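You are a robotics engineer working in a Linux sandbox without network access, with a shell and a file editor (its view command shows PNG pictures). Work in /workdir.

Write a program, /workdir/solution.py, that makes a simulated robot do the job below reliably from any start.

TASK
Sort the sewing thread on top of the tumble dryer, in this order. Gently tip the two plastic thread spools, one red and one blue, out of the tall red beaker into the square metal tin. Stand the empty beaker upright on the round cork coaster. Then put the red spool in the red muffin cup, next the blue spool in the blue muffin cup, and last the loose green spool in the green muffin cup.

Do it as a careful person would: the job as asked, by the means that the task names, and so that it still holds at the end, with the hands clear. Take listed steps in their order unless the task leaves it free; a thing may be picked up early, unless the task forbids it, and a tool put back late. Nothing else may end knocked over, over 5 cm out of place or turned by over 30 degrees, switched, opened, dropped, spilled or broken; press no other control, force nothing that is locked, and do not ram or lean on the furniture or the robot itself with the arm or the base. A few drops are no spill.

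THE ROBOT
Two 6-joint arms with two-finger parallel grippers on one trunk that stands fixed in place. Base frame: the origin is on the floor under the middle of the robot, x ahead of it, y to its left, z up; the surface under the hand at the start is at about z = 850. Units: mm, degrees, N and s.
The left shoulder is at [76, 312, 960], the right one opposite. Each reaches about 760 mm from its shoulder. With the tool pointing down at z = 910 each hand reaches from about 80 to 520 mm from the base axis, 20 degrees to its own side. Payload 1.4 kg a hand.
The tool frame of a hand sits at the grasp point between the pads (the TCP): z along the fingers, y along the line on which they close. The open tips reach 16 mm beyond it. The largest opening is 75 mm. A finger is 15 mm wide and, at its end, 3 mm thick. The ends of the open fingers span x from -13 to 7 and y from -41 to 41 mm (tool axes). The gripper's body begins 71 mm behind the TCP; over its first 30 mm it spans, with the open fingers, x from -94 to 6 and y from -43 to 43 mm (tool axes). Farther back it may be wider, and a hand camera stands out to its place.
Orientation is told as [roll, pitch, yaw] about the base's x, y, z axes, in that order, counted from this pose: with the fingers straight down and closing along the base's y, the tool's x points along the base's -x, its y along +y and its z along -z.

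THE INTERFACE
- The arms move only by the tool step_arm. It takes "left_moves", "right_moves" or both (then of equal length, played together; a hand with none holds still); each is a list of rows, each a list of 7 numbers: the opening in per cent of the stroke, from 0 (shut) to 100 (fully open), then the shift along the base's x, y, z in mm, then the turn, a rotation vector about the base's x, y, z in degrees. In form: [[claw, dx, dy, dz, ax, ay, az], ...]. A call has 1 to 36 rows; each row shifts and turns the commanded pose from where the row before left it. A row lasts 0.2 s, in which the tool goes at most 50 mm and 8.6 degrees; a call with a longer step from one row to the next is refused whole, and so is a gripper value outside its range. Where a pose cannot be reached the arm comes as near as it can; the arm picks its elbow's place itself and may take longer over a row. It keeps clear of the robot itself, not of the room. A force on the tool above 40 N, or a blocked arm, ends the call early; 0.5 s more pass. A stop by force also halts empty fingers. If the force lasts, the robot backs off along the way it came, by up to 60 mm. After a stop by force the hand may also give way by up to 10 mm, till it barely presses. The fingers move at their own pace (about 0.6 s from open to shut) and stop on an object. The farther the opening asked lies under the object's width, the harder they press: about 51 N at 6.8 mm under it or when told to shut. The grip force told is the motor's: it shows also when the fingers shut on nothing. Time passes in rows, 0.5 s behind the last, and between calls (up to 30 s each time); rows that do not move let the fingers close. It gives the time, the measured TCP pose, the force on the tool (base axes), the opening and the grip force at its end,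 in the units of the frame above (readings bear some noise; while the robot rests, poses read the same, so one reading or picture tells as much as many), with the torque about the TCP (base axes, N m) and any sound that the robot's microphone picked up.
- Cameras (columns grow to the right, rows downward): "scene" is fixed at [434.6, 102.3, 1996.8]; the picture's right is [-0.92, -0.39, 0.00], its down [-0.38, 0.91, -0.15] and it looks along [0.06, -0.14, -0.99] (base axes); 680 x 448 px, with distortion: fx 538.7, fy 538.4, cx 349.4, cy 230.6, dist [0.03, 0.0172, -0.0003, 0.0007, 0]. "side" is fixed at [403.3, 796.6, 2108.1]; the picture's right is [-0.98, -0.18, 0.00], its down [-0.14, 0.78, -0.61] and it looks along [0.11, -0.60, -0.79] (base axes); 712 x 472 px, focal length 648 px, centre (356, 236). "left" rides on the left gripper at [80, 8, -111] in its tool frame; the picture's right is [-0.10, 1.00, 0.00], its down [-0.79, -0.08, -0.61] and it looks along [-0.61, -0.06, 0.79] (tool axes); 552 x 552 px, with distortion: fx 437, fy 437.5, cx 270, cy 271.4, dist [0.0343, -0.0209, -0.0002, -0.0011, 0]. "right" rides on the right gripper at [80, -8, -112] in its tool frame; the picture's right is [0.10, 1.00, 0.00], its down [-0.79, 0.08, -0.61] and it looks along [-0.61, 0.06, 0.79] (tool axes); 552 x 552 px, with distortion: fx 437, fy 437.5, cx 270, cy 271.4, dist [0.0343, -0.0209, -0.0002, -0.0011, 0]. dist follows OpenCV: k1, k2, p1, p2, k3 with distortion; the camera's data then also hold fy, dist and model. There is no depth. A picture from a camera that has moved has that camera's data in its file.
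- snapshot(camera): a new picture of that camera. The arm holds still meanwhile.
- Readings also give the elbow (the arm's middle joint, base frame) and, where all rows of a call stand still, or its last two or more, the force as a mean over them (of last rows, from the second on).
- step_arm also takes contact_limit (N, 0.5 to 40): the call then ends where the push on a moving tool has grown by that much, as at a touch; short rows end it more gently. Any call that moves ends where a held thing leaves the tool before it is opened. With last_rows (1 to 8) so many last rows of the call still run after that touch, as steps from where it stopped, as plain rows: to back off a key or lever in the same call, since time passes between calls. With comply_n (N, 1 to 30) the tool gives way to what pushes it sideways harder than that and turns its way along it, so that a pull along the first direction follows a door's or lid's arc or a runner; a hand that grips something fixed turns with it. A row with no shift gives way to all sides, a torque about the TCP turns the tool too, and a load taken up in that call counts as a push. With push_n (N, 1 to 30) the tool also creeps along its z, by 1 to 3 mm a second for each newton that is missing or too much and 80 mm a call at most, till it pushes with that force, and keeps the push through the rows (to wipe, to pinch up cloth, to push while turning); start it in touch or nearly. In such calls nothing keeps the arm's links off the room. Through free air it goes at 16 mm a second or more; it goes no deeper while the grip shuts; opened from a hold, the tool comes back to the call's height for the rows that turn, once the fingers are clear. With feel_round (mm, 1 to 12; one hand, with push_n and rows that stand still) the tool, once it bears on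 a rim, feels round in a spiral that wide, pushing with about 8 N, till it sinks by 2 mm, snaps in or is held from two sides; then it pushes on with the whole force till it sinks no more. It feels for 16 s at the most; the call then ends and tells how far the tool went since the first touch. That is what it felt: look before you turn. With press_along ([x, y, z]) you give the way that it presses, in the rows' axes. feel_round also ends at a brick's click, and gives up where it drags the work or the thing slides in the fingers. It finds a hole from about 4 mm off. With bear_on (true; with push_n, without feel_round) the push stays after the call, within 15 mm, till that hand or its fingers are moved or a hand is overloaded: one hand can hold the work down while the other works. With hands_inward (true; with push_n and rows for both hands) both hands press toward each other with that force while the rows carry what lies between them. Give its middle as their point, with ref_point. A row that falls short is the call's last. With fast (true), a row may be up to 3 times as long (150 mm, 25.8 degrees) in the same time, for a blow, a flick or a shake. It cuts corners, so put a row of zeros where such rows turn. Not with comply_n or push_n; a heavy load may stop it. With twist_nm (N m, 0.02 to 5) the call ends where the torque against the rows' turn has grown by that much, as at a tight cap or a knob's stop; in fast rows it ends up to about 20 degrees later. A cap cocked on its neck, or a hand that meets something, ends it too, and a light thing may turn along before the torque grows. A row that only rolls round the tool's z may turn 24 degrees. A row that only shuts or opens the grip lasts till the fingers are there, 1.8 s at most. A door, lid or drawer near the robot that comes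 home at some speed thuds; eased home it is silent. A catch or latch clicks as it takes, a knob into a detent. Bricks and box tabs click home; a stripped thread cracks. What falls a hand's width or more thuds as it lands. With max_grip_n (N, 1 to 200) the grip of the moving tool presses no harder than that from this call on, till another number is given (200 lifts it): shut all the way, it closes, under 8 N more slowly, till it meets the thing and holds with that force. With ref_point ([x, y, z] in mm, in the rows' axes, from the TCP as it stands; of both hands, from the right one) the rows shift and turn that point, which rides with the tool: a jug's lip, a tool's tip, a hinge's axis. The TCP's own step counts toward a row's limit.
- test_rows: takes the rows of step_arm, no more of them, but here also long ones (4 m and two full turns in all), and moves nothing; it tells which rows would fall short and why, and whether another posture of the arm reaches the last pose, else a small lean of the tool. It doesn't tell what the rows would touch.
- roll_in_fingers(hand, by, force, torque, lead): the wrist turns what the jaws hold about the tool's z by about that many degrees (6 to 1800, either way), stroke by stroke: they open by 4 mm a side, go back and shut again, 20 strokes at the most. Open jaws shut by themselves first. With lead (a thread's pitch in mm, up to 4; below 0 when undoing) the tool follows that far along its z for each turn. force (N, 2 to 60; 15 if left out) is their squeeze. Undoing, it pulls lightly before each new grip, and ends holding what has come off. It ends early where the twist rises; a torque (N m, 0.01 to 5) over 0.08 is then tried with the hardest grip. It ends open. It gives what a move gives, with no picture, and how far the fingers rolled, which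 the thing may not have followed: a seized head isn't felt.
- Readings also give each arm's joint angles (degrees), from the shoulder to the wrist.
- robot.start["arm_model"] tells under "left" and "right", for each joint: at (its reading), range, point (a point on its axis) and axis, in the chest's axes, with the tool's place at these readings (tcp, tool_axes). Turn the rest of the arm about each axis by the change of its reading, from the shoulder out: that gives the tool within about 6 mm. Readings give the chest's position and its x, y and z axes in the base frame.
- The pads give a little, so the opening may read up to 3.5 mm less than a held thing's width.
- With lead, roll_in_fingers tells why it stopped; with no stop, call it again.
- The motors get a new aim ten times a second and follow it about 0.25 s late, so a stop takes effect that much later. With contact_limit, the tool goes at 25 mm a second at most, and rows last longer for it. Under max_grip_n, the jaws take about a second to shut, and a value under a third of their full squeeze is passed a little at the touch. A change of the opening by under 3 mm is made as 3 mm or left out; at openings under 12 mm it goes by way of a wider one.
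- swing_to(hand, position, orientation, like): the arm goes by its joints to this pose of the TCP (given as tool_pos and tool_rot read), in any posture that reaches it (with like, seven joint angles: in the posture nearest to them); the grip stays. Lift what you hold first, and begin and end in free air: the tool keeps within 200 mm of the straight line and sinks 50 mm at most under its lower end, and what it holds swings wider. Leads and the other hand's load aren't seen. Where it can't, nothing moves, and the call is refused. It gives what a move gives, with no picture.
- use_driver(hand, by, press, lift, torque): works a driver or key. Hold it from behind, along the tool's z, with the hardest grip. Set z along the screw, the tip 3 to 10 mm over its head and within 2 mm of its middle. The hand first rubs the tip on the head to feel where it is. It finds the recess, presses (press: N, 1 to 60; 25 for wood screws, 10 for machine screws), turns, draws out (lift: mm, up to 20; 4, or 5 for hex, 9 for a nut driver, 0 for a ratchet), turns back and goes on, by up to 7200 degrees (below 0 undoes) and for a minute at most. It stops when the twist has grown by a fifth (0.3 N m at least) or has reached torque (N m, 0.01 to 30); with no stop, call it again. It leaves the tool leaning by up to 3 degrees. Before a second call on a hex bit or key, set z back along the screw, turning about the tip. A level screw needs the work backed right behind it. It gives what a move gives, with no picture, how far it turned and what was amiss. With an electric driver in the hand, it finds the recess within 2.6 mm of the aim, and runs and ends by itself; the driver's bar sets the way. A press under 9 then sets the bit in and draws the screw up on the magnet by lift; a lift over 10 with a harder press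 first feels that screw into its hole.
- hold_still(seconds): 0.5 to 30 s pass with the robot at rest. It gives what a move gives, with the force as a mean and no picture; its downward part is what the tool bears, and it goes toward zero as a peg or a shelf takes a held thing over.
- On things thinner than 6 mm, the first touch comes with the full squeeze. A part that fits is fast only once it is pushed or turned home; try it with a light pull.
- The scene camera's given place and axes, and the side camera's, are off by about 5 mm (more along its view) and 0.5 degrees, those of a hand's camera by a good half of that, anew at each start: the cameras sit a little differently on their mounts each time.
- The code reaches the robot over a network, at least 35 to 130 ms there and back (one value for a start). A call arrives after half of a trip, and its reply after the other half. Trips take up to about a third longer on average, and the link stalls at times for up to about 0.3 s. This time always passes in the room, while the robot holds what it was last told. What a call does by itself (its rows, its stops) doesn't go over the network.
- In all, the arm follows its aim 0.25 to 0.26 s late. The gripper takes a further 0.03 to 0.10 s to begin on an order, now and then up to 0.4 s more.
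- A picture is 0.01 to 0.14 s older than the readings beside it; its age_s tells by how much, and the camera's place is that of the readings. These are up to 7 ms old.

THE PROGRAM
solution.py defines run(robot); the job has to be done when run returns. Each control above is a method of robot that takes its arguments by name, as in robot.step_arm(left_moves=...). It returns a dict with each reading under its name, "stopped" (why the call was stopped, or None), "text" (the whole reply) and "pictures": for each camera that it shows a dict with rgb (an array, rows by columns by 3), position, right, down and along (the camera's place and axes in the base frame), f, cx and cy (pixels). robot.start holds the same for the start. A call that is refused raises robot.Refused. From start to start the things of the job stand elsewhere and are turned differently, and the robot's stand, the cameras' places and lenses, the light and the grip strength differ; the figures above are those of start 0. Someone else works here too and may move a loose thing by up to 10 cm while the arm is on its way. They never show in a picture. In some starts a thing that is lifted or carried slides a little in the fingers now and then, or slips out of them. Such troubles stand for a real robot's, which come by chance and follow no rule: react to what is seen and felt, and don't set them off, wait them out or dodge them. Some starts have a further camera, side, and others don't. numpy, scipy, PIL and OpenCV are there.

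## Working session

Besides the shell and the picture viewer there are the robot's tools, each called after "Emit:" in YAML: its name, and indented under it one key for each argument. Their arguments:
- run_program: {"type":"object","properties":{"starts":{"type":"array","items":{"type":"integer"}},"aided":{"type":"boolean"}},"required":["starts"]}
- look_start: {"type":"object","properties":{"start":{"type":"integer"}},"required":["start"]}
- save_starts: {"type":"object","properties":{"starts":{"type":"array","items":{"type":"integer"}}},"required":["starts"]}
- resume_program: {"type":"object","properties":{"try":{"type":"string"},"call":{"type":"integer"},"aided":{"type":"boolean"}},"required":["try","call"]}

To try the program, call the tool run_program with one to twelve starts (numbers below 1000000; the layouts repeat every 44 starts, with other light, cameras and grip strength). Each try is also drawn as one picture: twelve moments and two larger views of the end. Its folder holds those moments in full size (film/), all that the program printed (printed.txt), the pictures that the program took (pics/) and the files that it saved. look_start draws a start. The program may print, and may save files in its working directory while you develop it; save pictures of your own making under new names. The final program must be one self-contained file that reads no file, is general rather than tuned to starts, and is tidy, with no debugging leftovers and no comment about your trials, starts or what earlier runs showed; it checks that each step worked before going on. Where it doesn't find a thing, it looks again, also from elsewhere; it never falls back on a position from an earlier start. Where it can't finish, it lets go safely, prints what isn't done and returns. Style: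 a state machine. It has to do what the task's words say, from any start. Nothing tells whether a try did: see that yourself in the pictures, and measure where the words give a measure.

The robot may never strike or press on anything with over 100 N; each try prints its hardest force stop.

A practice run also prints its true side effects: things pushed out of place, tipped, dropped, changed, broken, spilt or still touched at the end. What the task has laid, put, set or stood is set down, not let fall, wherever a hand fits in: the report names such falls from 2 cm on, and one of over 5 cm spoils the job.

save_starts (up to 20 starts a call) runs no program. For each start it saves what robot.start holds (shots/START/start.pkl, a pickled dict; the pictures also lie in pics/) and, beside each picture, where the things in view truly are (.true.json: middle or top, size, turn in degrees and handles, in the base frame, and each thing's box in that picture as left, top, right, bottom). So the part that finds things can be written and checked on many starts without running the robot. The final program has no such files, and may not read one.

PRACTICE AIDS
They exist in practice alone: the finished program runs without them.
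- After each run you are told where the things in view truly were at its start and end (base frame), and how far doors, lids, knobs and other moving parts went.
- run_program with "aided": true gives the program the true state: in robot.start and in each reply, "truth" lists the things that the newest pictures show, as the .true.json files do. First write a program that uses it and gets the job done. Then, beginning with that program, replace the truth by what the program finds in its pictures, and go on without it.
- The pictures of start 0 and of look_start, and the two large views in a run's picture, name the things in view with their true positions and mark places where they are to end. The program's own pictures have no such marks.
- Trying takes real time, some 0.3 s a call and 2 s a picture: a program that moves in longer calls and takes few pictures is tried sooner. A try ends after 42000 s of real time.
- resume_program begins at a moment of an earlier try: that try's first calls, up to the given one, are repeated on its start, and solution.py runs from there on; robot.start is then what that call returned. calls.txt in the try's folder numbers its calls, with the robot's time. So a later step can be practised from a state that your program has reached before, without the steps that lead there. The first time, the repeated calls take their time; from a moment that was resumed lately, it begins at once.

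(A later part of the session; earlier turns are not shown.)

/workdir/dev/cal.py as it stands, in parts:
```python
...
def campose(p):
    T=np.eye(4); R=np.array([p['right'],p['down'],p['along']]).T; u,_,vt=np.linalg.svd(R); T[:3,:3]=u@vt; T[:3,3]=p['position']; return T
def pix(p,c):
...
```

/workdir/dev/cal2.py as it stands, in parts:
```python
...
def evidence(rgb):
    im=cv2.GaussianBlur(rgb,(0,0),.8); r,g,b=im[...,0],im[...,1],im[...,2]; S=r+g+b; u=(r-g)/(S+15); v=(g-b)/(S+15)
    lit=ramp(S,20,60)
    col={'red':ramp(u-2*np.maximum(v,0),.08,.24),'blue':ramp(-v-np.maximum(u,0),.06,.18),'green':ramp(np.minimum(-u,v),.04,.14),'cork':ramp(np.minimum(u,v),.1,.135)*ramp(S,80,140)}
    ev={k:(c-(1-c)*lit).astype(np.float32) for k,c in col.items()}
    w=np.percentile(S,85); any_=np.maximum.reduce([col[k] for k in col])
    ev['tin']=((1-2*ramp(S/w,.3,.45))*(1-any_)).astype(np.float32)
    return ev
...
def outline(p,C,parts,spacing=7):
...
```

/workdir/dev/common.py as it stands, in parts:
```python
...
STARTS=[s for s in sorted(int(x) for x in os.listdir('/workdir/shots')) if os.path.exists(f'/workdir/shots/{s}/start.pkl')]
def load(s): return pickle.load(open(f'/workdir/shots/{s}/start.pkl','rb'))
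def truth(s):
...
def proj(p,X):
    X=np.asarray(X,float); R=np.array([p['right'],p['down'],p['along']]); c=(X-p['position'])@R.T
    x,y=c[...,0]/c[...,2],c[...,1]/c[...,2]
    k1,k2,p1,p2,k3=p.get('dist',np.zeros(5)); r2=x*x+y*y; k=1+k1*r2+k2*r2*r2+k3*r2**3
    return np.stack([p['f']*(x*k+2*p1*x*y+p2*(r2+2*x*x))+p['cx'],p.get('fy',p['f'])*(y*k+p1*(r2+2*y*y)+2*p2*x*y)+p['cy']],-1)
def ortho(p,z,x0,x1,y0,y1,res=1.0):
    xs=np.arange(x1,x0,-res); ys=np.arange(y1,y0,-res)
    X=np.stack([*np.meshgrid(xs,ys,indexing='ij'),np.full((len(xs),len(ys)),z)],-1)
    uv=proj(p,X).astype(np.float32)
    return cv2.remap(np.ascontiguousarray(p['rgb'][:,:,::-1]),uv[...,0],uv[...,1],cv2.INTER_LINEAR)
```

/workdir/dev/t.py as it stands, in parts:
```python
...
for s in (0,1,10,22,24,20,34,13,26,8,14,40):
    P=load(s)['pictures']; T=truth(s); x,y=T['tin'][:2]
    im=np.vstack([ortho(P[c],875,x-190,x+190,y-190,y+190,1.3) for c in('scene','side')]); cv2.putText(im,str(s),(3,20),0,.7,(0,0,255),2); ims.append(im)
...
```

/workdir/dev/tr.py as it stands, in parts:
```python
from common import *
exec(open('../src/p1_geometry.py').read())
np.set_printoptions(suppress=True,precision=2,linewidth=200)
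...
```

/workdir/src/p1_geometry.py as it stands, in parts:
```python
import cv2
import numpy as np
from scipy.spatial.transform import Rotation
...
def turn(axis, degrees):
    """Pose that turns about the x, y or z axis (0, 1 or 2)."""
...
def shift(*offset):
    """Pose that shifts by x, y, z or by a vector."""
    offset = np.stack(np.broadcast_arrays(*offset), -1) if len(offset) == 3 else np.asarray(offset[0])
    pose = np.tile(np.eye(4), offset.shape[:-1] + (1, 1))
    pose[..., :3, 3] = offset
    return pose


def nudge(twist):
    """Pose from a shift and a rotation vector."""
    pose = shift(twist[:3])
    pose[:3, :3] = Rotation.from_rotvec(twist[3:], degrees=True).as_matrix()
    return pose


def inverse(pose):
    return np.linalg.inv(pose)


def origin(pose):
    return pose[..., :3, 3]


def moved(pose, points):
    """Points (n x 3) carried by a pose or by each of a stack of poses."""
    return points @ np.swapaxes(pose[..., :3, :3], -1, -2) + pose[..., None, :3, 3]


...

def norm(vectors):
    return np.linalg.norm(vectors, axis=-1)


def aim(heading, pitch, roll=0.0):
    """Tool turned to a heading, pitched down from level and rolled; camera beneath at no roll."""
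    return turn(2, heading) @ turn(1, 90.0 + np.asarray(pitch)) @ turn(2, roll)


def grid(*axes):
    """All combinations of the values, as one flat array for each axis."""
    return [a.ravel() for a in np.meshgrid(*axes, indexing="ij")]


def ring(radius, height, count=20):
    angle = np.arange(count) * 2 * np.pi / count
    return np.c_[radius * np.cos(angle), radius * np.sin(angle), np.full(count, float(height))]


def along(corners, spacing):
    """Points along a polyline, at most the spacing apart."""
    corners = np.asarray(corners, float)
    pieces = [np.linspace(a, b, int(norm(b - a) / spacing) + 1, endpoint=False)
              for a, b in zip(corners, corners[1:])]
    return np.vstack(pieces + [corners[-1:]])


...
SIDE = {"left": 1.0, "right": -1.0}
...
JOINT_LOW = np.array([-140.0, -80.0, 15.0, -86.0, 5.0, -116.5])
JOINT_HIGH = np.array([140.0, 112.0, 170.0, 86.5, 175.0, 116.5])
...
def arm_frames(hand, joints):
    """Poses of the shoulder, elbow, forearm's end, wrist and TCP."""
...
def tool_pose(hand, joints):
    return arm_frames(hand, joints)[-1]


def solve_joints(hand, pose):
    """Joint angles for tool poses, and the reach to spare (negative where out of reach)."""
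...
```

View /workdir/dev/z.png

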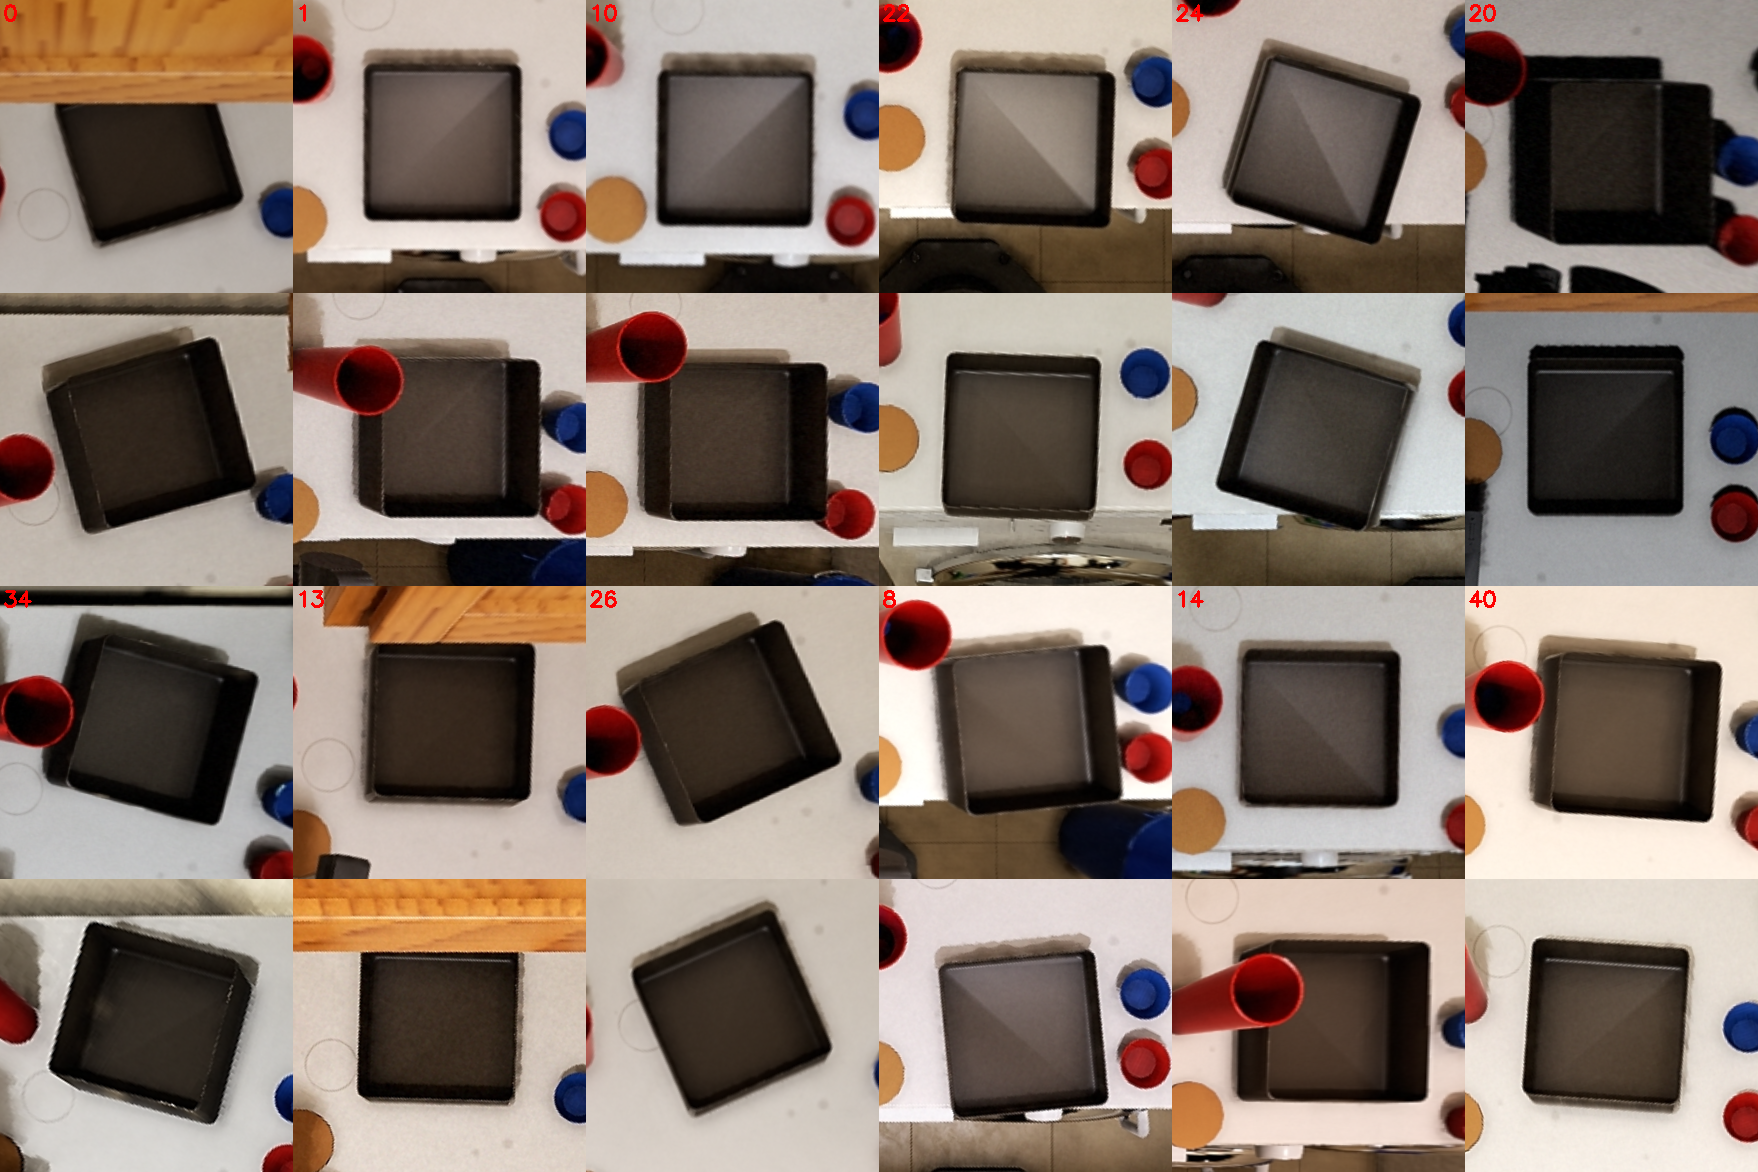

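```bash
cd /workdir/src; python3 - <<'EOF'
s=open('p1_geometry.py').read()
s=s.replace('''    pose = shift(twist[:3])
    pose[:3, :3] = Rotation.from_rotvec(twist[3:], degrees=True).as_matrix()
    return pose''','''    pose = shift(twist[..., :3])
    pose[..., :3, :3] = Rotation.from_rotvec(twist[..., 3:], degrees=True).as_matrix()
    return pose''')
s=s.replace('''def norm(vectors):
    return np.linalg.norm(vectors, axis=-1)
''','''def norm(vectors):
    return np.linalg.norm(vectors, axis=-1)


def unit(vectors):
    return vectors / (norm(vectors)[..., None] + 1e-9)


def ramp(values, low, high):
    return np.clip((values - low) / (high - low), 0.0, 1.0)


def tilt(pose):
    """Angle between a pose's z axis and the vertical."""
    return np.degrees(np.arccos(np.clip(pose[..., 2, 2], -1, 1)))
''')
open('p1_geometry.py','w').write(s)
EOF
cat > p2_models.py <<'EOF'


# ----------------------------------------------------------------------------------------------
# Shapes of the things and of the hand
# ----------------------------------------------------------------------------------------------

TOP = 850.0
BEAKER_HEIGHT, BEAKER_FOOT, BEAKER_MOUTH = 130.0, 30.0, 39.8
CUP_HEIGHT, CUP_FOOT, CUP_MOUTH, CUP_FLOOR = 30.5, 22.2, 33.0, 3.0
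SPOOL_HALF, SPOOL_FLANGE, SPOOL_WAIST = 20.0, 13.9, 11.9
COASTER_HEIGHT, COASTER_RADIUS = 5.0, 44.7
TIN_HEIGHT, TIN_HALF, TIN_CORNER, TIN_WALL = 50.0, 100.0, 12.0, 1.0
STROKE = 75.0


def cone(low, high, low_radius, high_radius, rings=2, count=32):
    return np.vstack([ring(radius, height, count) for radius, height in
                      np.linspace([low_radius, low], [high_radius, high], rings)])


def tin_rim(height):
    corner = ring(TIN_CORNER, height, 16)[:5] + [TIN_HALF - TIN_CORNER, TIN_HALF - TIN_CORNER, 0.0]
    corners = moved(turn(2, [0, 90, 180, 270]), corner).reshape(-1, 3)
    return along(np.vstack([corners, corners[:1]]), 20.0)[:-1]


# Each shape is a union of convex parts. A spool's origin is its middle, the others' their foot.
PARTS = {
    "beaker": [cone(0.0, BEAKER_HEIGHT, BEAKER_FOOT, BEAKER_MOUTH, rings=6)],
    "cup": [cone(0.0, CUP_HEIGHT, CUP_FOOT, CUP_MOUTH)],
    "coaster": [cone(0.0, COASTER_HEIGHT, COASTER_RADIUS, COASTER_RADIUS)],
    "tin": [np.vstack([tin_rim(0.0), tin_rim(TIN_HEIGHT)])],
    "spool": [cone(-SPOOL_HALF, 2.8 - SPOOL_HALF, SPOOL_FLANGE, SPOOL_FLANGE),
              cone(SPOOL_HALF - 2.8, SPOOL_HALF, SPOOL_FLANGE, SPOOL_FLANGE),
              cone(2.0 - SPOOL_HALF, SPOOL_HALF - 2.0, SPOOL_WAIST, SPOOL_WAIST)],
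}
CORNERS = {kind: np.vstack(parts) for kind, parts in PARTS.items()}


def outside(sideways, upwards):
    """Signed distance to a solid from the distances to its side and to its end."""
    return (np.hypot(np.maximum(sideways, 0), np.maximum(upwards, 0))
            + np.minimum(np.maximum(sideways, upwards), 0))


def beyond_tin_wall(points):
    """Level distance from the tin's wall, negative inside; the points are in the tin's frame."""
    straight = TIN_HALF - TIN_CORNER
    return outside(np.abs(points[..., 0]) - straight, np.abs(points[..., 1]) - straight) - TIN_CORNER


def distance_to(kind, points):
    """Signed distance to a shape of points given in its frame."""
    radius, z = np.hypot(points[..., 0], points[..., 1]), points[..., 2]
    if kind == "tin":
        wall = np.abs(beyond_tin_wall(points) + TIN_WALL / 2) - TIN_WALL / 2
        return outside(wall, z - TIN_HEIGHT)
    if kind == "cup":
        wall = np.abs(radius + 0.7 - np.interp(z, [0, CUP_HEIGHT], [CUP_FOOT, CUP_MOUTH])) - 0.7
        return np.minimum(outside(wall, z - CUP_HEIGHT), outside(radius - CUP_FOOT, z - CUP_FLOOR))
    if kind == "beaker":
        wall = radius - np.interp(z, [0, BEAKER_HEIGHT], [BEAKER_FOOT, BEAKER_MOUTH])
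        return outside(wall, np.abs(z - BEAKER_HEIGHT / 2) - BEAKER_HEIGHT / 2)
    if kind == "coaster":
        return outside(radius - COASTER_RADIUS, z - COASTER_HEIGHT)
    return outside(radius - SPOOL_FLANGE, np.abs(z) - SPOOL_HALF)


# A finger's edges in the tool frame, y counted outwards from its pad.
FINGER_EDGES = [
    [(7, 0, -70), (7, 0, 16), (-7, 0, 16), (-45, 3, -20), (-100, 3, -60)],
    [(7, 32, -70), (7, 21.5, -45), (7, 7.5, -11.5), (7, 3, 16), (-7, 3, 16), (-45, 7, -20), (-100, 18, -66)],
]
FINGER = np.vstack([along(edge, 4.5) for edge in FINGER_EDGES])
PALM = np.array(grid(np.linspace(-94, 6, 9), np.linspace(-43, 43, 7), [-71.0])).T
# Balls (x, y, z, radius) that cover the gripper's body, the camera and the camera's stick.
BODY_BALLS = np.array([(-44, 0, -105, 31), (-44, 0, -140, 31), (-44, 0, -175, 42), (87, 0, -118, 18),
                       (87, 9, -118, 16), (87, -9, -118, 16), (55, 0, -118, 9), (35, 0, -118, 9),
                       (15, 0, -118, 9), (-5, 0, -118, 9)], float)


def fingers(gap):
    return [(FINGER + [0.0, gap / 2, 0.0]) * [1.0, side, 1.0] for side in (1.0, -1.0)]


def hand_balls(gap):
    points = np.vstack(fingers(gap) + [PALM])
    return np.vstack([np.c_[points, np.zeros(len(points))], BODY_BALLS])


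def finger_outline():
    """Points on the edges of the open fingers that the hand's camera sees, and their directions."""
    corners = np.array([(7, 58.77, -45), (7, 44.75, -11.52), (7, 40.08, 15.08), (7, 37.29, 15.08),
                        (-5.19, 37.29, 15.08), (-45, 40.37, -20)])
    points, directions = [], []
    for side in (1.0, -1.0):
        mirrored = corners * [1.0, side, 1.0]
        for start, end, count in zip(mirrored, mirrored[1:], (8, 6, 1, 4, 8)):
            points.append(np.linspace(start, end, count + 2)[1:-1])
            directions.append(np.tile(side * unit(end - start), (count, 1)))
    return np.vstack(points), np.vstack(directions)


class Thing:
    """A loose thing; its place (x, y, yaw) is kept in the belief under its name."""

    def __init__(self, name, kind, colour):
        self.name, self.kind, self.colour = name, kind, colour
        self.rest = shift(0.0, 0.0, TOP)
        self.located = False

    def pose_at(self, place):
        return shift(place[..., 0], place[..., 1], 0.0) @ turn(2, place[..., 2]) @ self.rest

    @property
    def lying(self):
        return tilt(self.rest) > 45


def spool_rest(lying, floor):
    if lying:
        return shift(0.0, 0.0, floor + SPOOL_FLANGE) @ turn(1, 90.0)
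    return shift(0.0, 0.0, floor + SPOOL_HALF)
EOF
cat > p3_vision.py <<'EOF'


# ----------------------------------------------------------------------------------------------
# Vision: colour evidence, silhouette search and outline tracing
# ----------------------------------------------------------------------------------------------

Trace = namedtuple("Trace", "points pixels normals weight support pose")


def sample(image, pixels):
    """Image values at an array of pixel positions; zero beyond the border."""
    rows = pixels.reshape(len(pixels), -1, 2).astype(np.float32)
    values = [cv2.remap(image, rows[i:i + 30000], None, cv2.INTER_LINEAR) for i in range(0, len(rows), 30000)]
    return np.concatenate(values).reshape(pixels.shape[:-1] + image.shape[2:])


def in_front(points):
    return (points[..., 2] > 15) & (norm(points[..., :2]) < 1.5 * points[..., 2])


def robust_fit(residuals, mean, information, rounds=5):
    """Gauss-Newton fit with a Gaussian prior; residuals maps a stack of states to whitened errors."""
    state, probes = mean.copy(), np.vstack([np.zeros(len(mean)), 0.01 * np.eye(len(mean))])
    for _ in range(rounds):
        values = residuals(state + probes)
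        error, slope = values[0], (values[1:] - values[0]).T / 0.01
        weighted = slope.T / np.sqrt(1.0 + (error / 0.7) ** 2)
        total = weighted @ slope + information
        state = state - np.linalg.solve(total, weighted @ error + information @ (state - mean))
    return state, np.linalg.inv(total)


class Picture:
    """A camera picture with, for each colour, evidence from -1 (not it) over 0 (unknown) to 1."""

    def __init__(self, shot):
        self.rgb = np.asarray(shot["rgb"], np.float32)
        self.focal = np.array([shot["f"], shot.get("fy", shot["f"])], float)
        self.centre = np.array([shot["cx"], shot["cy"]], float)
        self.distortion = np.asarray(shot.get("dist", np.zeros(5)), float)
        self.told_pose = shift(np.asarray(shot["position"], float))
        axes = np.array([shot["right"], shot["down"], shot["along"]], float).T
        self.told_pose[:3, :3] = Rotation.from_matrix(axes).as_matrix()
        red, green, blue = np.moveaxis(cv2.GaussianBlur(self.rgb, (0, 0), 0.8), -1, 0)
        total = red + green + blue
        warm, leafy = (red - green) / (total + 15), (green - blue) / (total + 15)
        colours = {
            "red": ramp(warm - 2 * np.maximum(leafy, 0), 0.08, 0.24),
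            "blue": ramp(-leafy - np.maximum(warm, 0), 0.06, 0.18),
            "green": ramp(np.minimum(-warm, leafy), 0.04, 0.14),
            "cork": ramp(np.minimum(warm, leafy), 0.1, 0.135) * ramp(total, 80, 140),
        }
        self.evidence = {name: it - (1 - it) * ramp(total, 20, 60) for name, it in colours.items()}
        dark = 1 - 2 * ramp(total / np.percentile(total, 88), 0.25, 0.45)
        self.evidence["dark"] = dark * (1 - np.maximum.reduce(list(colours.values())))

    def pixels(self, points):
        """Pixel positions of points given in the camera's frame."""
        depth = np.maximum(points[..., 2], 1.0)
        x, y = points[..., 0] / depth, points[..., 1] / depth
        k1, k2, p1, p2, k3 = self.distortion
        r2 = np.minimum(x * x + y * y, 1.5)
        radial = 1 + r2 * (k1 + r2 * (k2 + r2 * k3))
        bent = [x * radial + 2 * p1 * x * y + p2 * (r2 + 2 * x * x), y * radial + 2 * p2 * x * y + p1 * (r2 + 2 * y * y)]
        return np.stack(bent, -1) * self.focal + self.centre

    def cover(self, solids, margin):
        """Mask of what convex solids (points in the camera's frame) cover, widened by some pixels."""
        mask = np.zeros(self.rgb.shape[:2], np.uint8)
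        for points in solids:
            points = points[points[:, 2] > 12]
            if len(points) >= 3:
                cv2.fillConvexPoly(mask, cv2.convexHull(self.pixels(points).round().astype(np.int32)), 1)
        return cv2.dilate(mask, np.ones((2 * margin + 1,) * 2, np.uint8)) > 0

    def match(self, evidence, kind, poses):
        """How well the silhouette of a shape fits at each pose in the camera's frame; 1 at best."""
        corners = moved(poses, CORNERS[kind][::2 if kind != "tin" else 1]).astype(np.float32)
        pixels = self.pixels(corners).astype(np.float32)
        farthest = (pixels @ ring(1.0, 0.0, 12)[:, :2].T.astype(np.float32)).argmax(1)
        hull = np.take_along_axis(pixels, farthest[..., None], 1)
        ahead = np.roll(hull, -1, 1) - hull
        shares = (0.1, 0.3, 0.5, 0.7, 0.9) if kind == "tin" else (0.0, 0.5)
        middle = hull.mean(1, keepdims=True)
        spokes = np.concatenate([hull + ahead * share for share in shares], 1) - middle
        band = unit(spokes) * (1.5 + norm(spokes).mean(1) * (0.05 if kind == "tin" else 0.14))[:, None, None]
        core, inner, outer = (sample(evidence, middle + at) for at in (0.45 * spokes, spokes - band, spokes + band))
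        if kind == "tin":
            length = np.tile(norm(ahead), len(shares)) + 1e-3
            each = np.minimum(inner, -outer).clip(0) + inner.clip(None, 0) + 0.15 * inner.clip(0)
            score = (each * length).sum(1) / length.sum(1)
        else:
            score = (0.35 * (core + core.clip(None, 0)) + 0.45 * (inner + inner.clip(None, 0))
                     - 1.2 * outer.clip(0) - 0.2 * outer.clip(None, 0) * inner.clip(0)).mean(1)
        return np.where(in_front(corners).all(1), score, -1.0)

    def edges(self, evidence, pixels, normals, reach):
        """Along each outward normal, the nearest spot where the evidence ends, and if there is one."""
        offsets = np.arange(-round(reach) - 5, round(reach) + 6.0)
        values = sample(evidence, pixels[:, None] + normals[:, None] * offsets[:, None])
        means = np.lib.stride_tricks.sliding_window_view(values, 4, 1).mean(-1)
        contrast = np.minimum(means[:, :-7], -means[:, 7:])
        offsets = offsets[5:-5]
        merit = np.minimum(contrast, 0.6) + 0.15 * (values[:, 4:-6] - values[:, 6:-4] - np.abs(offsets) / reach)
        best = merit.argmax(1)
        offset = offsets[best]
        for _ in range(2):
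            across = offset[:, None] + np.arange(-3.5, 3.6, 0.5)
            light = sample(self.rgb, pixels[:, None] + normals[:, None] * across[..., None]) ** 2.2
            behind = light[:, -2:].mean(1, keepdims=True)
            step = light[:, :2].mean(1, keepdims=True) - behind
            share = ((light - behind) * step).sum(-1) / ((step * step).sum(-1) + 1e-6)
            offset = offset - 3.75 + 0.5 * share.clip(0, 1).sum(1)
        return pixels + normals * offset[:, None], contrast[np.arange(len(best)), best] > 0.3

    def silhouette(self, kind, pose):
        """Points of a shape on its outline at a pose in the camera's frame, and the outward normals."""
        hulls = []
        for part in PARTS[kind]:
            part = part[in_front(moved(pose, part))]
            if len(part) < 4:
                return np.zeros((0, 3)), np.zeros((0, 2))
            pixels = self.pixels(moved(pose, part)).astype(np.float32)
            order = cv2.convexHull(pixels, returnPoints=False)[:, 0]
            hulls.append((part[order], pixels[order]))
        points, normals = [], []
        for corners, pixels in hulls:
            ahead = np.roll(pixels, -1, 0) - pixels
            ends = np.r_[0.0, np.cumsum(norm(ahead))]
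            stops = np.arange(0.0, ends[-1] - 1e-3, np.clip(ends[-1] / 60, 3.0, 10.0))
            side = np.searchsorted(ends, stops, "right") - 1
            share = ((stops - ends[side]) / norm(ahead)[side])[:, None]
            free = np.array([all(cv2.pointPolygonTest(other, tuple(spot.tolist()), True) < -0.5
                                 for _, other in hulls if other is not pixels)
                             for spot in pixels[side] + ahead[side] * share], bool)
            points.append((corners[side] * (1 - share) + np.roll(corners, -1, 0)[side] * share)[free])
            normals.append(unit(ahead[side, ::-1] * [1, -1])[free])
        return np.vstack(points), np.vstack(normals)

    def misses(self, poses, trace):
        """Pixels by which a traced outline is missed at each pose in the camera's frame."""
        return ((self.pixels(moved(poses, trace.points)) - trace.pixels) * trace.normals).sum(-1)

    def trace(self, evidence, outline, pose, freedom, reach):
        """Fits an outline (a function of the pose) to the picture; None if too little of it shows."""
        twist = np.zeros(6)
        for stage in (reach, 0.6 * reach, 0.35 * reach, 0.2 * reach, 0.0):
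            stage = max(stage, 2.5)
            points, normals = outline(pose @ nudge(twist))
            if len(points) < 10:
                return None
            expected = self.pixels(moved(pose @ nudge(twist), points))
            pixels, found = self.edges(evidence, expected, normals, stage)
            if found.sum() < 8:
                return None
            trace = Trace(points[found], pixels[found], normals[found], 0.0, 0.0, pose)
            twist, _ = robust_fit(lambda twists: self.misses(pose @ nudge(twists), trace) * 2 / stage,
                                  np.zeros(6), np.diag(np.asarray(freedom, float) ** -2), rounds=6)
        pose = pose @ nudge(twist)
        noise = np.hypot(0.8, 0.25 * self.focal[0] / np.median(moved(pose, points)[:, 2]))
        good = np.abs(self.misses(pose, trace)) < 1.2 * noise
        if good.sum() < 8:
            return None
        shown = (sample(evidence, expected - 3 * normals) != 0) & (np.abs(sample(evidence, expected + 3 * normals)) > 0.3)
        weight = np.sqrt(min(1.0, 12 / good.sum())) / noise
        support = good.sum() / max(shown.sum(), good.sum(), 12)
        return Trace(trace.points[good], trace.pixels[good], trace.normals[good], weight, support, pose)
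EOF
```

```text
(no output)
```

```bash
cd /workdir/src; python3 - <<'EOF'
s=open('p2_models.py').read()
s=s.replace('''CORNERS = {kind: np.vstack(parts) for kind, parts in PARTS.items()}
''','''# A few corners of each shape, for quick work on many poses.
SKETCH = {
    "beaker": cone(0.0, BEAKER_HEIGHT, BEAKER_FOOT, BEAKER_MOUTH, count=16),
    "cup": cone(0.0, CUP_HEIGHT, CUP_FOOT, CUP_MOUTH, count=16),
    "coaster": cone(0.0, COASTER_HEIGHT, COASTER_RADIUS, COASTER_RADIUS, count=16),
    "tin": np.array(grid([-TIN_HALF, TIN_HALF], [-TIN_HALF, TIN_HALF], [0.0, TIN_HEIGHT])).T,
    "spool": cone(-SPOOL_HALF, SPOOL_HALF, SPOOL_FLANGE, SPOOL_FLANGE, count=12),
}
''')
open('p2_models.py','w').write(s)
s=open('p3_vision.py').read()
s=s.replace('''corners = moved(poses, CORNERS[kind][::2 if kind != "tin" else 1]).astype(np.float32)''','''corners = moved(poses, SKETCH[kind]).astype(np.float32)''')
s=s.replace('''ring(1.0, 0.0, 12)[:, :2]''','''ring(1.0, 0.0, 8 if kind == "tin" else 12)[:, :2]''')
s=s.replace('''    return state, np.linalg.inv(total)
''','''    misfit = (residuals(state[None]) ** 2).sum() + (state - mean) @ information @ (state - mean)
    return state, np.linalg.inv(total), misfit
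''')
s=s.replace('''            twist, _ = robust_fit(lambda twists: self.misses(pose @ nudge(twists), trace) * 2 / stage,
                                  np.zeros(6), np.diag(np.asarray(freedom, float) ** -2), rounds=6)''','''            twist = robust_fit(lambda twists: self.misses(pose @ nudge(twists), trace) * 2 / stage,
                               np.zeros(6), np.diag(np.asarray(freedom, float) ** -2), rounds=6)[0]''')
open('p3_vision.py','w').write(s)
s=open('p1_geometry.py').read()
s=s.replace("import cv2\n","from collections import namedtuple\n\nimport cv2\n")
open('p1_geometry.py','w').write(s)
EOF
cat > p4_scene.py <<'EOF'


# ----------------------------------------------------------------------------------------------
# The scene: one estimate of the things' places, the cameras' errors and the arms' errors
# ----------------------------------------------------------------------------------------------

COLOURS = ("red", "blue", "green")
WORK_MIDDLE, WORK_RADIUS = np.array([600.0, 0.0]), 440.0
SEARCH_STEP = {"beaker": 6.0, "cup": 4.0, "coaster": 5.0, "tin": 10.0, "spool": 3.0}
GOOD_MATCH = {"beaker": 0.5, "cup": 0.55, "coaster": 0.5, "tin": 0.35, "spool": 0.5}
JOINT_PLAY = np.array([1.0, 1.0, 1.0, 0.3, 0.3, 0.3])
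CUBE = np.array(grid([-1, 1], [-1, 1], [-1, 1]), float).T


class Belief:
    """A Gaussian estimate made of named blocks of numbers."""

    def __init__(self):
        self.mean, self.covariance, self.blocks = np.zeros(0), np.zeros((0, 0)), {}

    def __getitem__(self, name):
        return self.mean[self.blocks[name]]

    def sigma(self, name):
        return np.sqrt(np.diag(self.covariance))[self.blocks[name]]

    def reset(self, name, sigma, value=0.0):
        if name not in self.blocks:
            self.blocks[name] = len(self.mean) + np.arange(len(sigma))
            self.mean = np.pad(self.mean, (0, len(sigma)))
            self.covariance = np.pad(self.covariance, (0, len(sigma)))
        self.loosen(name, sigma, keep=0.0)
        self.mean[self.blocks[name]] = value

    def loosen(self, name, sigma, keep=1.0):
        """Scales a block by keep and adds doubt to it."""
        block = self.blocks[name]
        self.mean[block] *= keep
        self.covariance[block] *= keep
        self.covariance[:, block] *= keep
        self.covariance[block, block] += np.square(sigma)

    def weigh(self, names, residuals, adopt):
        """Misfit of a measurement that depends on the named blocks; adopts it if asked to."""
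        used = np.concatenate([self.blocks[name] for name in names])
        splits = np.cumsum([len(self.blocks[name]) for name in names])[:-1]
        prior = self.covariance[np.ix_(used, used)]
        information = np.linalg.inv(prior)
        state, posterior, misfit = robust_fit(
            lambda states: residuals(dict(zip(names, np.split(states, splits, -1)))), self.mean[used], information)
        if adopt:
            gain = self.covariance[:, used] @ information
            self.mean += gain @ (state - self.mean[used])
            self.covariance += gain @ (posterior - prior) @ gain.T
        return misfit


class Scene:
    """What is known of the things and of where the hands and cameras truly are."""

    def __init__(self, start):
        self.belief = Belief()
        self.tin = Thing("tin", "tin", "dark")
        self.beaker = Thing("beaker", "beaker", "red")
        self.coaster = Thing("coaster", "coaster", "cork")
        self.cups = {colour: Thing(colour + " cup", "cup", colour) for colour in COLOURS}
        self.spools = {colour: Thing(colour + " spool", "spool", colour) for colour in COLOURS}
        self.things = [self.beaker, *self.cups.values(), self.coaster, self.tin, *self.spools.values()]
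        self.mounts, self.last_joints, self.mount_known = {}, {}, set()
        for name, shot in start["pictures"].items():
            if name in SIDE:
                self.mounts[name] = inverse(read_pose(start, name)) @ Picture(shot).told_pose
                self.last_joints[name] = read_joints(start, name)
                self.belief.reset((name, "mount"), [1.8, 1.8, 3.0, 0.25, 0.25, 0.25])
                self.belief.reset((name, "joints"), [0.7, 0.7, 0.7, 2.5, 2.5, 2.5])
                self.belief.reset((name, "foot"), [6.0, 6.0, 6.0])
                self.belief.reset((name, "play"), JOINT_PLAY)
            else:
                self.belief.reset((name, "mount"), [4.0, 4.0, 8.0, 0.4, 0.4, 0.4])

    def pose(self, thing):
        return thing.pose_at(self.belief[thing.name])

    def spot(self, thing):
        return self.belief[thing.name][:2]

    def put(self, thing, place, rest=None, doubt=40.0):
        """Starts a thing's estimate anew at a place (x, y, yaw)."""
        thing.rest = thing.rest if rest is None else rest
        thing.located = True
        turned = thing is self.tin or thing.kind == "spool" and thing.lying
        self.belief.reset(thing.name, [doubt, doubt, 20.0 if turned else 0.01], place)

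    def tool(self, hand, joints, state=None):
        """True pose of the tool at the given joint readings."""
        state = state or self.belief
        return shift(state[hand, "foot"]) @ tool_pose(hand, joints + state[hand, "joints"]) @ nudge(state[hand, "play"])

    def joints(self, hand, pose):
        """Joint readings at which the tool is truly at the poses, and whether they can be had."""
        state = self.belief
        joints, spare = solve_joints(hand, shift(-state[hand, "foot"]) @ pose @ inverse(nudge(state[hand, "play"])))
        joints = joints - state[hand, "joints"]
        return joints, (spare > 0) & (joints > JOINT_LOW).all(-1) & (joints < JOINT_HIGH).all(-1)

    def camera(self, name, picture, state=None):
        state = state or self.belief
        pose = picture.told_pose
        if name in SIDE:
            pose = self.tool(name, self.last_joints[name], state) @ self.mounts[name]
        return pose @ nudge(state[name, "mount"])

    def eye(self, hand):
        """Pose of a hand's camera in its tool frame."""
        return self.mounts[hand] @ nudge(self.belief[hand, "mount"])

    def in_tin(self, spot):
        return self.tin.located and beyond_tin_wall(moved(inverse(self.pose(self.tin)), np.r_[spot, TOP][None]))[0] < 0

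    def update(self, name, picture, arms):
        """Takes in a picture; returns the things that it shows."""
        if name in SIDE:
            self.follow_hand(name, picture, arms[name])
        view = inverse(self.camera(name, picture))
        hidden = self.robot_mask(name, picture, view, arms)
        held = [arm.held for arm in arms.values()]
        sightings = {}
        for thing in self.things:
            if thing not in held:
                clear = ~(hidden | self.thing_mask(picture, view, thing))
                sighting = self.sight(name, picture, picture.evidence[thing.colour] * clear, view, thing)
                if sighting:
                    sightings[thing] = sighting
        self.absorb(name, picture, sightings)
        return list(sightings)

    def follow_hand(self, hand, picture, arm):
        """Notes the arm's posture at a picture, and sets the camera's mount by the open fingers."""
        joints = solve_joints(hand, picture.told_pose @ inverse(self.mounts[hand]))[0]
        keep = 0.9 * np.exp(-norm(joints - self.last_joints[hand]) / 30.0)
        self.belief.loosen((hand, "play"), JOINT_PLAY * np.sqrt(1 - keep**2), keep)
        self.last_joints[hand] = joints
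        if hand in self.mount_known or arm.gap < STROKE - 1:
            return
        points, directions = finger_outline()

        def outline(pose):
            ahead = picture.pixels(moved(pose, points + 0.1 * directions)) - picture.pixels(moved(pose, points))
            return points, unit(ahead[:, ::-1] * [-1, 1])

        trace = picture.trace(picture.evidence["dark"], outline, inverse(self.eye(hand)), [6, 6, 6, 0.3, 0.3, 0.3], 24)
        if trace and len(trace.points) >= 0.7 * len(points):
            self.belief.weigh([(hand, "mount")], lambda state: 2 * trace.weight * picture.misses(
                inverse(self.mounts[hand] @ nudge(state[hand, "mount"])), trace), adopt=True)
            self.mount_known.add(hand)

    def robot_mask(self, name, picture, view, arms):
        """The part of a picture that the arms and what they hold cover."""
        solids = []
        for hand, arm in arms.items():
            tool = view @ self.tool(hand, self.last_joints[hand] if hand == name else arm.joints)
            solids += [moved(tool, part) for part in fingers(arm.gap) + [PALM * [1.0, 1.5, 1.0] + [4.0, 0.0, 0.0]]]
            if arm.held:
                solids.append(moved(tool @ arm.hold, 1.1 * np.vstack(PARTS[arm.held.kind])))
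            if hand != name:
                knots = [origin(frame) for frame in arm_frames(hand, arm.joints)[:4]]
                solids += [moved(view, np.vstack([a + 45 * CUBE, b + 45 * CUBE])) for a, b in zip(knots, knots[1:])]
                solids += [moved(tool, ball[:3] + ball[3] * CUBE) for ball in BODY_BALLS]
        return picture.cover(solids, 6 if name in SIDE else 4)

    def thing_mask(self, picture, view, thing):
        """The part of a picture in which other things hide a thing or could be taken for it."""
        eye = origin(inverse(view))
        solids = []
        for other in self.things:
            if other is thing or not other.located or other is self.coaster:
                continue
            pose = self.pose(other)
            if other is self.tin:
                for wall in pose @ turn(2, [0, 90, 180, 270]):
                    beyond = moved(inverse(wall), np.array([eye, origin(self.pose(thing)) if thing.located else eye]))
                    if (beyond[0, 0] - TIN_HALF) * (beyond[1, 0] - TIN_HALF) < 0:
                        face = np.array(grid([TIN_HALF], np.linspace(-TIN_HALF, TIN_HALF, 21), [0.0, TIN_HEIGHT])).T
                        solids.append(moved(view @ wall, face))
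            elif other.colour == thing.colour and other.kind == "spool":
                continue
            elif (other.colour == thing.colour or not thing.located and thing.kind == "spool" and other.kind != "spool"
                  or thing.located and norm(self.spot(other) - eye[:2]) < norm(self.spot(thing) - eye[:2])):
                solids.append(moved(view @ pose, np.vstack(PARTS[other.kind])))
        return picture.cover(solids, 2)

    def search(self, picture, evidence, view, thing, centre, radius):
        """The best score of a thing's silhouette around a spot, with that place and rest."""
        step = min(SEARCH_STEP[thing.kind], radius / 3)
        offsets = np.arange(-radius, radius + 1, step)
        spots = np.array(grid(offsets, offsets)).T
        spots = centre + spots[norm(spots) <= radius + 1]
        if thing is not self.tin:
            middle = moved(view, np.c_[spots, np.full(len(spots), TOP + np.ptp(SKETCH[thing.kind][:, 2]) / 2.5)])
            spots = spots[in_front(middle) & (sample(evidence, picture.pixels(middle)[:, None])[:, 0] > 0.3)]
            spots = spots[::1 + len(spots) // 3000]
        attitudes = [(thing.rest, np.arange(0.0, 90.0, 0.6 * step) if thing is self.tin else [0.0])]
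        if thing.kind == "spool":
            attitudes = [(spool_rest(False, TOP), [0.0]), (spool_rest(True, TOP), np.arange(0.0, 180.0, 15.0))]
        results = []
        for rest, yaws in attitudes if len(spots) else []:
            scores = np.array([picture.match(evidence, thing.kind, view @ shift(*spots.T, 0.0) @ turn(2, yaw) @ rest)
                               for yaw in yaws])
            row, column = np.unravel_index(scores.argmax(), scores.shape)
            results.append((scores[row, column], np.r_[spots[column], yaws[row]], rest))
        return sorted(results, key=lambda result: -result[0])

    def sight(self, name, picture, evidence, view, thing):
        """A thing's outline in a picture, sought where it was and else all around."""
        def traced(place, rest, reach):
            pose = view @ shift(*place[:2], 0.0) @ turn(2, place[2]) @ rest
            size = picture.focal[0] / max(norm(origin(pose)), 120.0)
            sway = 8.0 if thing.kind == "spool" else 3.0
            return picture.trace(evidence, lambda at: picture.silhouette(thing.kind, at), pose,
                                 [2 * reach] * 3 + [sway] * 3, max(4.0, reach * size))

        regions = [(WORK_MIDDLE, WORK_RADIUS)]
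        if thing.located:
            unsure = name in SIDE and self.belief.sigma((name, "joints"))[3] > 2.0
            regions = [(self.spot(thing), 60.0 if unsure else 24.0), (self.spot(thing), 130.0)]
            if not unsure and self.belief.sigma(thing.name)[0] < 6:
                trace = traced(self.belief[thing.name], thing.rest, 6.0)
                if trace and trace.support > 0.75 and len(trace.points) >= 20:
                    return trace, self.belief[thing.name], thing.rest
        for centre, radius in regions:
            options = []
            for score, place, rest in self.search(picture, evidence, view, thing, centre, radius):
                if score > GOOD_MATCH[thing.kind]:
                    trace = traced(place, rest, SEARCH_STEP[thing.kind])
                    if trace and trace.support > 0.5:
                        options.append((score + trace.support, (trace, place, rest)))
            if options:
                trace, place, rest = max(options, key=lambda option: option[0])[1]
                if not thing.located:
                    self.put(thing, place, rest)
                return trace, place, rest
        return None

    def absorb(self, name, picture, sightings):
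        """Adopts the outlines of one picture; a thing that contradicts the others has been moved."""
        camera_blocks = [(name, part) for part in (("mount", "joints", "foot", "play") if name in SIDE else ("mount",))]

        def weigh(things, adopt=False):
            def residuals(state):
                view = inverse(self.camera(name, picture, state))
                return np.hstack([sightings[thing][0].weight * picture.misses(
                    view @ thing.pose_at(state[thing.name]), sightings[thing][0]) for thing in things])
            names = camera_blocks + [thing.name for thing in things]
            return self.belief.weigh(names, residuals, adopt) if things else 0.0

        for thing, (_, place, rest) in sightings.items():
            period = 90.0 if thing is self.tin else 180.0
            turned = (place[2] - self.belief[thing.name][2] + period / 2) % period - period / 2
            if abs(tilt(rest) - tilt(thing.rest)) > 45 or abs(turned) > 20:
                self.put(thing, place, rest)
            else:
                self.belief.mean[self.belief.blocks[thing.name][2]] = place[2] - turned
                self.belief.loosen(thing.name, [1.0, 1.0, 3.0] if thing.kind == "spool" else [0.3, 0.3, 0.1])
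        steady = list(sightings)
        while weigh(steady) > 20 + 7 * len(steady):
            odd = min(steady, key=lambda thing: weigh([other for other in steady if other is not thing]))
            steady.remove(odd)
            self.put(odd, *sightings[odd][1:])
        usable = [thing for thing in sightings if thing in steady or weigh(steady + [thing]) - weigh(steady) < 30]
        weigh(usable, adopt=True)
EOF
cat >> p1_geometry.py <<'EOF'


def read_pose(reply, hand):
    pose = shift(np.asarray(reply[hand + "_tool_pos"], float))
    pose[:3, :3] = Rotation.from_euler("xyz", reply[hand + "_tool_rot"], degrees=True).as_matrix() * [-1, 1, -1]
    return pose


def read_joints(reply, hand):
    return np.delete(np.asarray(reply[hand + "_joint angles"], float), 2)
EOF
cd ../dev; cat > lib.py <<'EOF'
from common import *
import time
for f in sorted(glob.glob('/workdir/src/p*.py')): exec(compile(open(f).read(),f,'exec'))
np.set_printoptions(suppress=True,precision=1,linewidth=200)
class FakeArm:
    def __init__(s,r,h): s.joints=read_joints(r,h); s.gap=r[h+'_finger_gap']; s.held=None
def errs(sc,T,seen=None):
    o=[]
    for t in sc.things:
        k=t.name.replace(' ','_')
        if k not in T:
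            if t.located: o.append(f'{k}:FALSE{sc.spot(t)}')
            continue
        if not t.located: o.append(k+':NONE'); continue
        e=norm(sc.spot(t)-T[k][:2]); s=f'{e:.0f}'
        if t is sc.tin: s+='/%.0f'%((sc.belief['tin'][2]-T['tin_yaw']+45)%90-45)
        if t.kind=='spool' and t.lying: s+='L'
        o.append((k+':BAD' if e>16 else '')+s+('' if seen is None or t in seen else '-'))
    return ' '.join(o)
EOF
cat > t1.py <<'EOF'
from lib import *
import sys
for s in ([int(a) for a in sys.argv[1:]] or STARTS):
    st=load(s); T=truth(s); sc=Scene(st); arms={h:FakeArm(st,h) for h in SIDE}; t0=time.time(); o=[]
    for c in('scene','side'):
        seen=sc.update(c,Picture(st['pictures'][c]),arms); o.append(errs(sc,T,seen))
    print(s,' | '.join(o),'%.1fs'%(time.time()-t0),flush=True)
EOF
python3 t1.py
```

```text
0 10 4 11 green_cup:NONE 13 11/0 green_spool:NONE | 5 7 7 7 5 10/-2 4 0.8s
1 4 red_cup:NONE 3 3 6 4/-0 green_spool:NONE | 5 5 4 3 5 4/-0 green_spool:NONE 0.8s
2 6 9 9 10 coaster:NONE 7/-0 10 | 4 7 7 8 coaster:NONE 6/-0 3L 0.7s
3 11 13 14 green_cup:BAD18 12 13/-0 14 | 8 8 8 9 8 7/-0 9- 0.7s
4 9 12 10 9 coaster:NONE 12/0 green_spool:NONE | 6 9 8 8 6 8/0 green_spool:NONE 0.6s
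5 4 4 4 5 5 10/-4 green_spool:NONE | 3 3 3 3 4 4/-1 4 0.8s
6 6 8 9 green_cup:NONE 4 8/-1 green_spool:NONE | 3 5 5 7 3 4/-1 green_spool:NONE 0.8s
7 8 7 8 10 6 6/-0 green_spool:NONE | 2 2- 3 4 6- 2/-0 green_spool:NONE 0.7s
8 5 7 8 9 6 6/1 7L | 4 6 6 6 5 5/1 5 0.8s
9 6 10 9 9 8 9/1 10L | 8 12 10 9 8 10/1 9L- 0.8s
10 5 red_cup:NONE 5 7 8 7/-1 green_spool:NONE | 5 6 7 11 4 5/-1 green_spool:NONE 0.8s
11 1 8 8 9 4 4/-0 green_spool:NONE | 3 6 6 6 4 4/-0 green_spool:NONE 0.7s
12 7 5 5 7 8 9/-3 13L | 7 6 7 8 7- 6/-2 15L- 0.6s
13 9 red_cup:NONE 7 7 9 10/0 6 | 2 4 3 3 3 3/0 4 0.7s
14 3 14 6 5 4 5/0 green_spool:NONE | 1 10 3 3 2 2/0 green_spool:NONE 0.7s
15 4 9 11 12 2 7/-0 green_spool:NONE | 2 5 5 6 2 3/-0 green_spool:NONE 0.8s
16 5 8 6 4 coaster:NONE 8/-1 9 | 3 4 4 2 coaster:NONE 5/-1 4 0.8s
18 3 6 5 5 5 5/-1 7L | 3 1 1 1 0- 0/-1 9L- 0.7s
19 6 7 7 10 7 6/0 7 | 3 4 3 4 4 4/0 4 0.6s
20 beaker:NONE red_cup:BAD18 blue_cup:BAD18 green_cup:BAD19 14 tin:BAD17/-0 green_spool:NONE | beaker:NONE red_cup:BAD18- blue_cup:BAD18- green_cup:BAD19- 14- 16/0 10 0.7s
21 11 4 6 9 6 3/-2 4 | 8 6 7 8 8 7/-1 6 0.7s
22 4 3 2 2 6 5/-0 green_spool:NONE | 2 2 1 1 3 3/-0 green_spool:NONE 0.7s
23 12 11 11 10 11 14/-1 11 | 9 8 9 9 9 10/-0 8 0.7s
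24 4 5 5 8 4 7/-0 7 | 8 3 3 3 9 7/4 4- 0.7s
25 13 15 16 green_cup:BAD16 12 13/0 15 | 7 6 7 6 6 7/-0 6 0.7s
26 9 13 13 15 9 11/-0 12L | 8 10 9 10 8 9/-1 9 0.8s
27 9 11 12 14 8 10/-1 11 | 7 7 8 10 6 6/-0 7- 0.7s
28 12 red_cup:NONE blue_cup:NONE 15 15 15/0 16 | 13 15 blue_cup:BAD16 green_cup:BAD17 15- tin:BAD17/0 green_spool:BAD17 0.7s
29 beaker:NONE 9 9 11 coaster:NONE 8/-0 green_spool:NONE | 6 4 4 4 coaster:NONE 5/-0 green_spool:NONE 0.6s
30 2 red_cup:NONE 6 7 3 5/-1 6 | 2 5 5 6 3 4/1 4 0.9s
31 14 15 16 green_cup:BAD19 14 15/1 16 | 8 8 9 10 8 7/0 9- 0.7s
32 2 red_cup:NONE 2 2 3 2/-0 3 | 4 5 5 5 5 4/-0 6- 0.8s
33 14 red_cup:BAD18 blue_cup:BAD18 green_cup:BAD20 14 tin:BAD16/-1 green_spool:NONE | 10 12 12 12 10 10/-1 green_spool:NONE 0.8s
34 2 3 3 1 coaster:NONE 6/3 5L | 3 2 2 3 coaster:NONE 5/0 10L- 0.8s
35 9 red_cup:BAD18 blue_cup:BAD17 green_cup:BAD19 12 tin:BAD19/0 green_spool:BAD18 | 5 8 8 7 7 10/0 9 0.8s
36 3 red_cup:NONE blue_cup:NONE green_cup:NONE 6 5/-0 8 | 2 1 1 1 2 2/0 2 0.8s
37 5 10 10 11 7 10/-1 3L | 3 6 6 5 4 6/-1 6 0.9s
38 13 10 11 14 9 9/-3 11 | 8 4 6 8 6- 4/-2 6 0.7s
39 4 7 7 6 coaster:NONE 6/0 8L | 2 3 3 4 2 2/-1 4L- 0.8s
40 5 2 3 4 2 2/-0 2 | 5 3 4 5 3 3/-0 4 0.9s
41 12 red_cup:NONE blue_cup:NONE 6 4 4/-0 green_spool:NONE | 5 5 6 7 3 5/-0 7 0.9s
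42 3 4 5 5 0 3/1 green_spool:NONE | 5 7 7 8 3- 6/1 6 0.7s
43 13 red_cup:NONE 11 14 10 9/-0 green_spool:NONE | 6 5 5 6 5 4/-0 10L 0.9s
```

```bash
cd /workdir/dev; cat > t.py <<'EOF'
from lib import *
np.set_printoptions(precision=2)
R=[]
for s in STARTS:
    T=truth(s)
    for c in('scene','side'):
        p=load(s)['pictures'][c]; im=cv2.GaussianBlur(p['rgb'].astype(np.float32),(0,0),.8)
        def col(r):
            uv=proj(p,ring(r,855)+[*T['coaster'][:2],0]); return np.median(sample(im,uv[:,None])[:,0],0)
        a,b=col(20),col(66); S=im.sum(2); w=np.median(im[(S>np.percentile(S,85))&(S<np.percentile(S,98))],0)
        f=lambda a:np.array([(a[0]-a[1]),(a[1]-a[2])])/(a.sum()+15)
        R.append([s,*f(a),*f(b),*f(a/w*w.mean()),*f(b/w*w.mean()),a.sum()/w.sum()])
R=np.array(R); o=np.argsort(R[:,1:3].min(1)); print(R[o[:14]]); print(np.percentile(R,[0,5,50,95,100],axis=0))
ims=[]
for s in (2,16,29,34,20,4):
    P=load(s)['pictures']; T=truth(s); x,y=T['coaster' if s!=20 else 'beaker'][:2]
    im=np.vstack([ortho(P[c],855,x-110,x+110,y-110,y+110,1) for c in('scene','side')]); cv2.putText(im,str(s),(3,20),0,.7,(0,0,255),2); ims.append(im)
cv2.imwrite('z.png',np.hstack(ims))
EOF
python3 t.py
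```

```text
[[ 2.    0.03 -0.    0.03  0.04  0.01 -0.02  0.01  0.03  0.26]
 [16.    0.01  0.01  0.02  0.01 -0.   -0.01  0.01 -0.01  1.13]
 [28.    0.03  0.02  0.01  0.01  0.01  0.   -0.01 -0.    0.34]
 [29.    0.04  0.04  0.01  0.02  0.02  0.02 -0.   -0.01  0.23]
 [29.    0.05  0.04  0.03  0.04  0.04  0.03  0.01  0.02  0.25]
 [18.    0.12  0.06  0.06  0.    0.09  0.06  0.03 -0.01  0.07]
 [38.    0.07  0.16  0.04  0.01  0.04  0.16  0.02  0.    0.16]
 [12.    0.07  0.18  0.06  0.07  0.04  0.17  0.03  0.04  0.15]
 [16.    0.11  0.16  0.04  0.06  0.1   0.15  0.03  0.05  0.08]
 [ 2.    0.11  0.11 -0.01 -0.    0.13  0.11  0.01  0.01  0.54]
 [ 7.    0.12  0.15 -0.    0.01  0.11  0.15 -0.01 -0.    0.66]
 [35.    0.13  0.16  0.    0.01  0.12  0.15 -0.   -0.01  0.63]
 [ 4.    0.13  0.15  0.02  0.01  0.11  0.14  0.   -0.    0.65]
 [ 8.    0.14  0.15  0.01  0.02  0.12  0.14 -0.01  0.01  0.66]]
[[ 0.    0.01 -0.   -0.01 -0.   -0.   -0.02 -0.01 -0.01  0.07]
 [ 2.    0.06  0.05 -0.   -0.    0.04  0.03 -0.01 -0.01  0.16]
 [22.    0.18  0.16  0.02  0.02  0.15  0.15 -0.   -0.    0.58]
 [41.    0.25  0.18  0.06  0.06  0.24  0.19  0.03  0.04  0.65]
 [43.    0.29  0.21  0.08  0.08  0.28  0.2   0.06  0.07  1.13]]
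```

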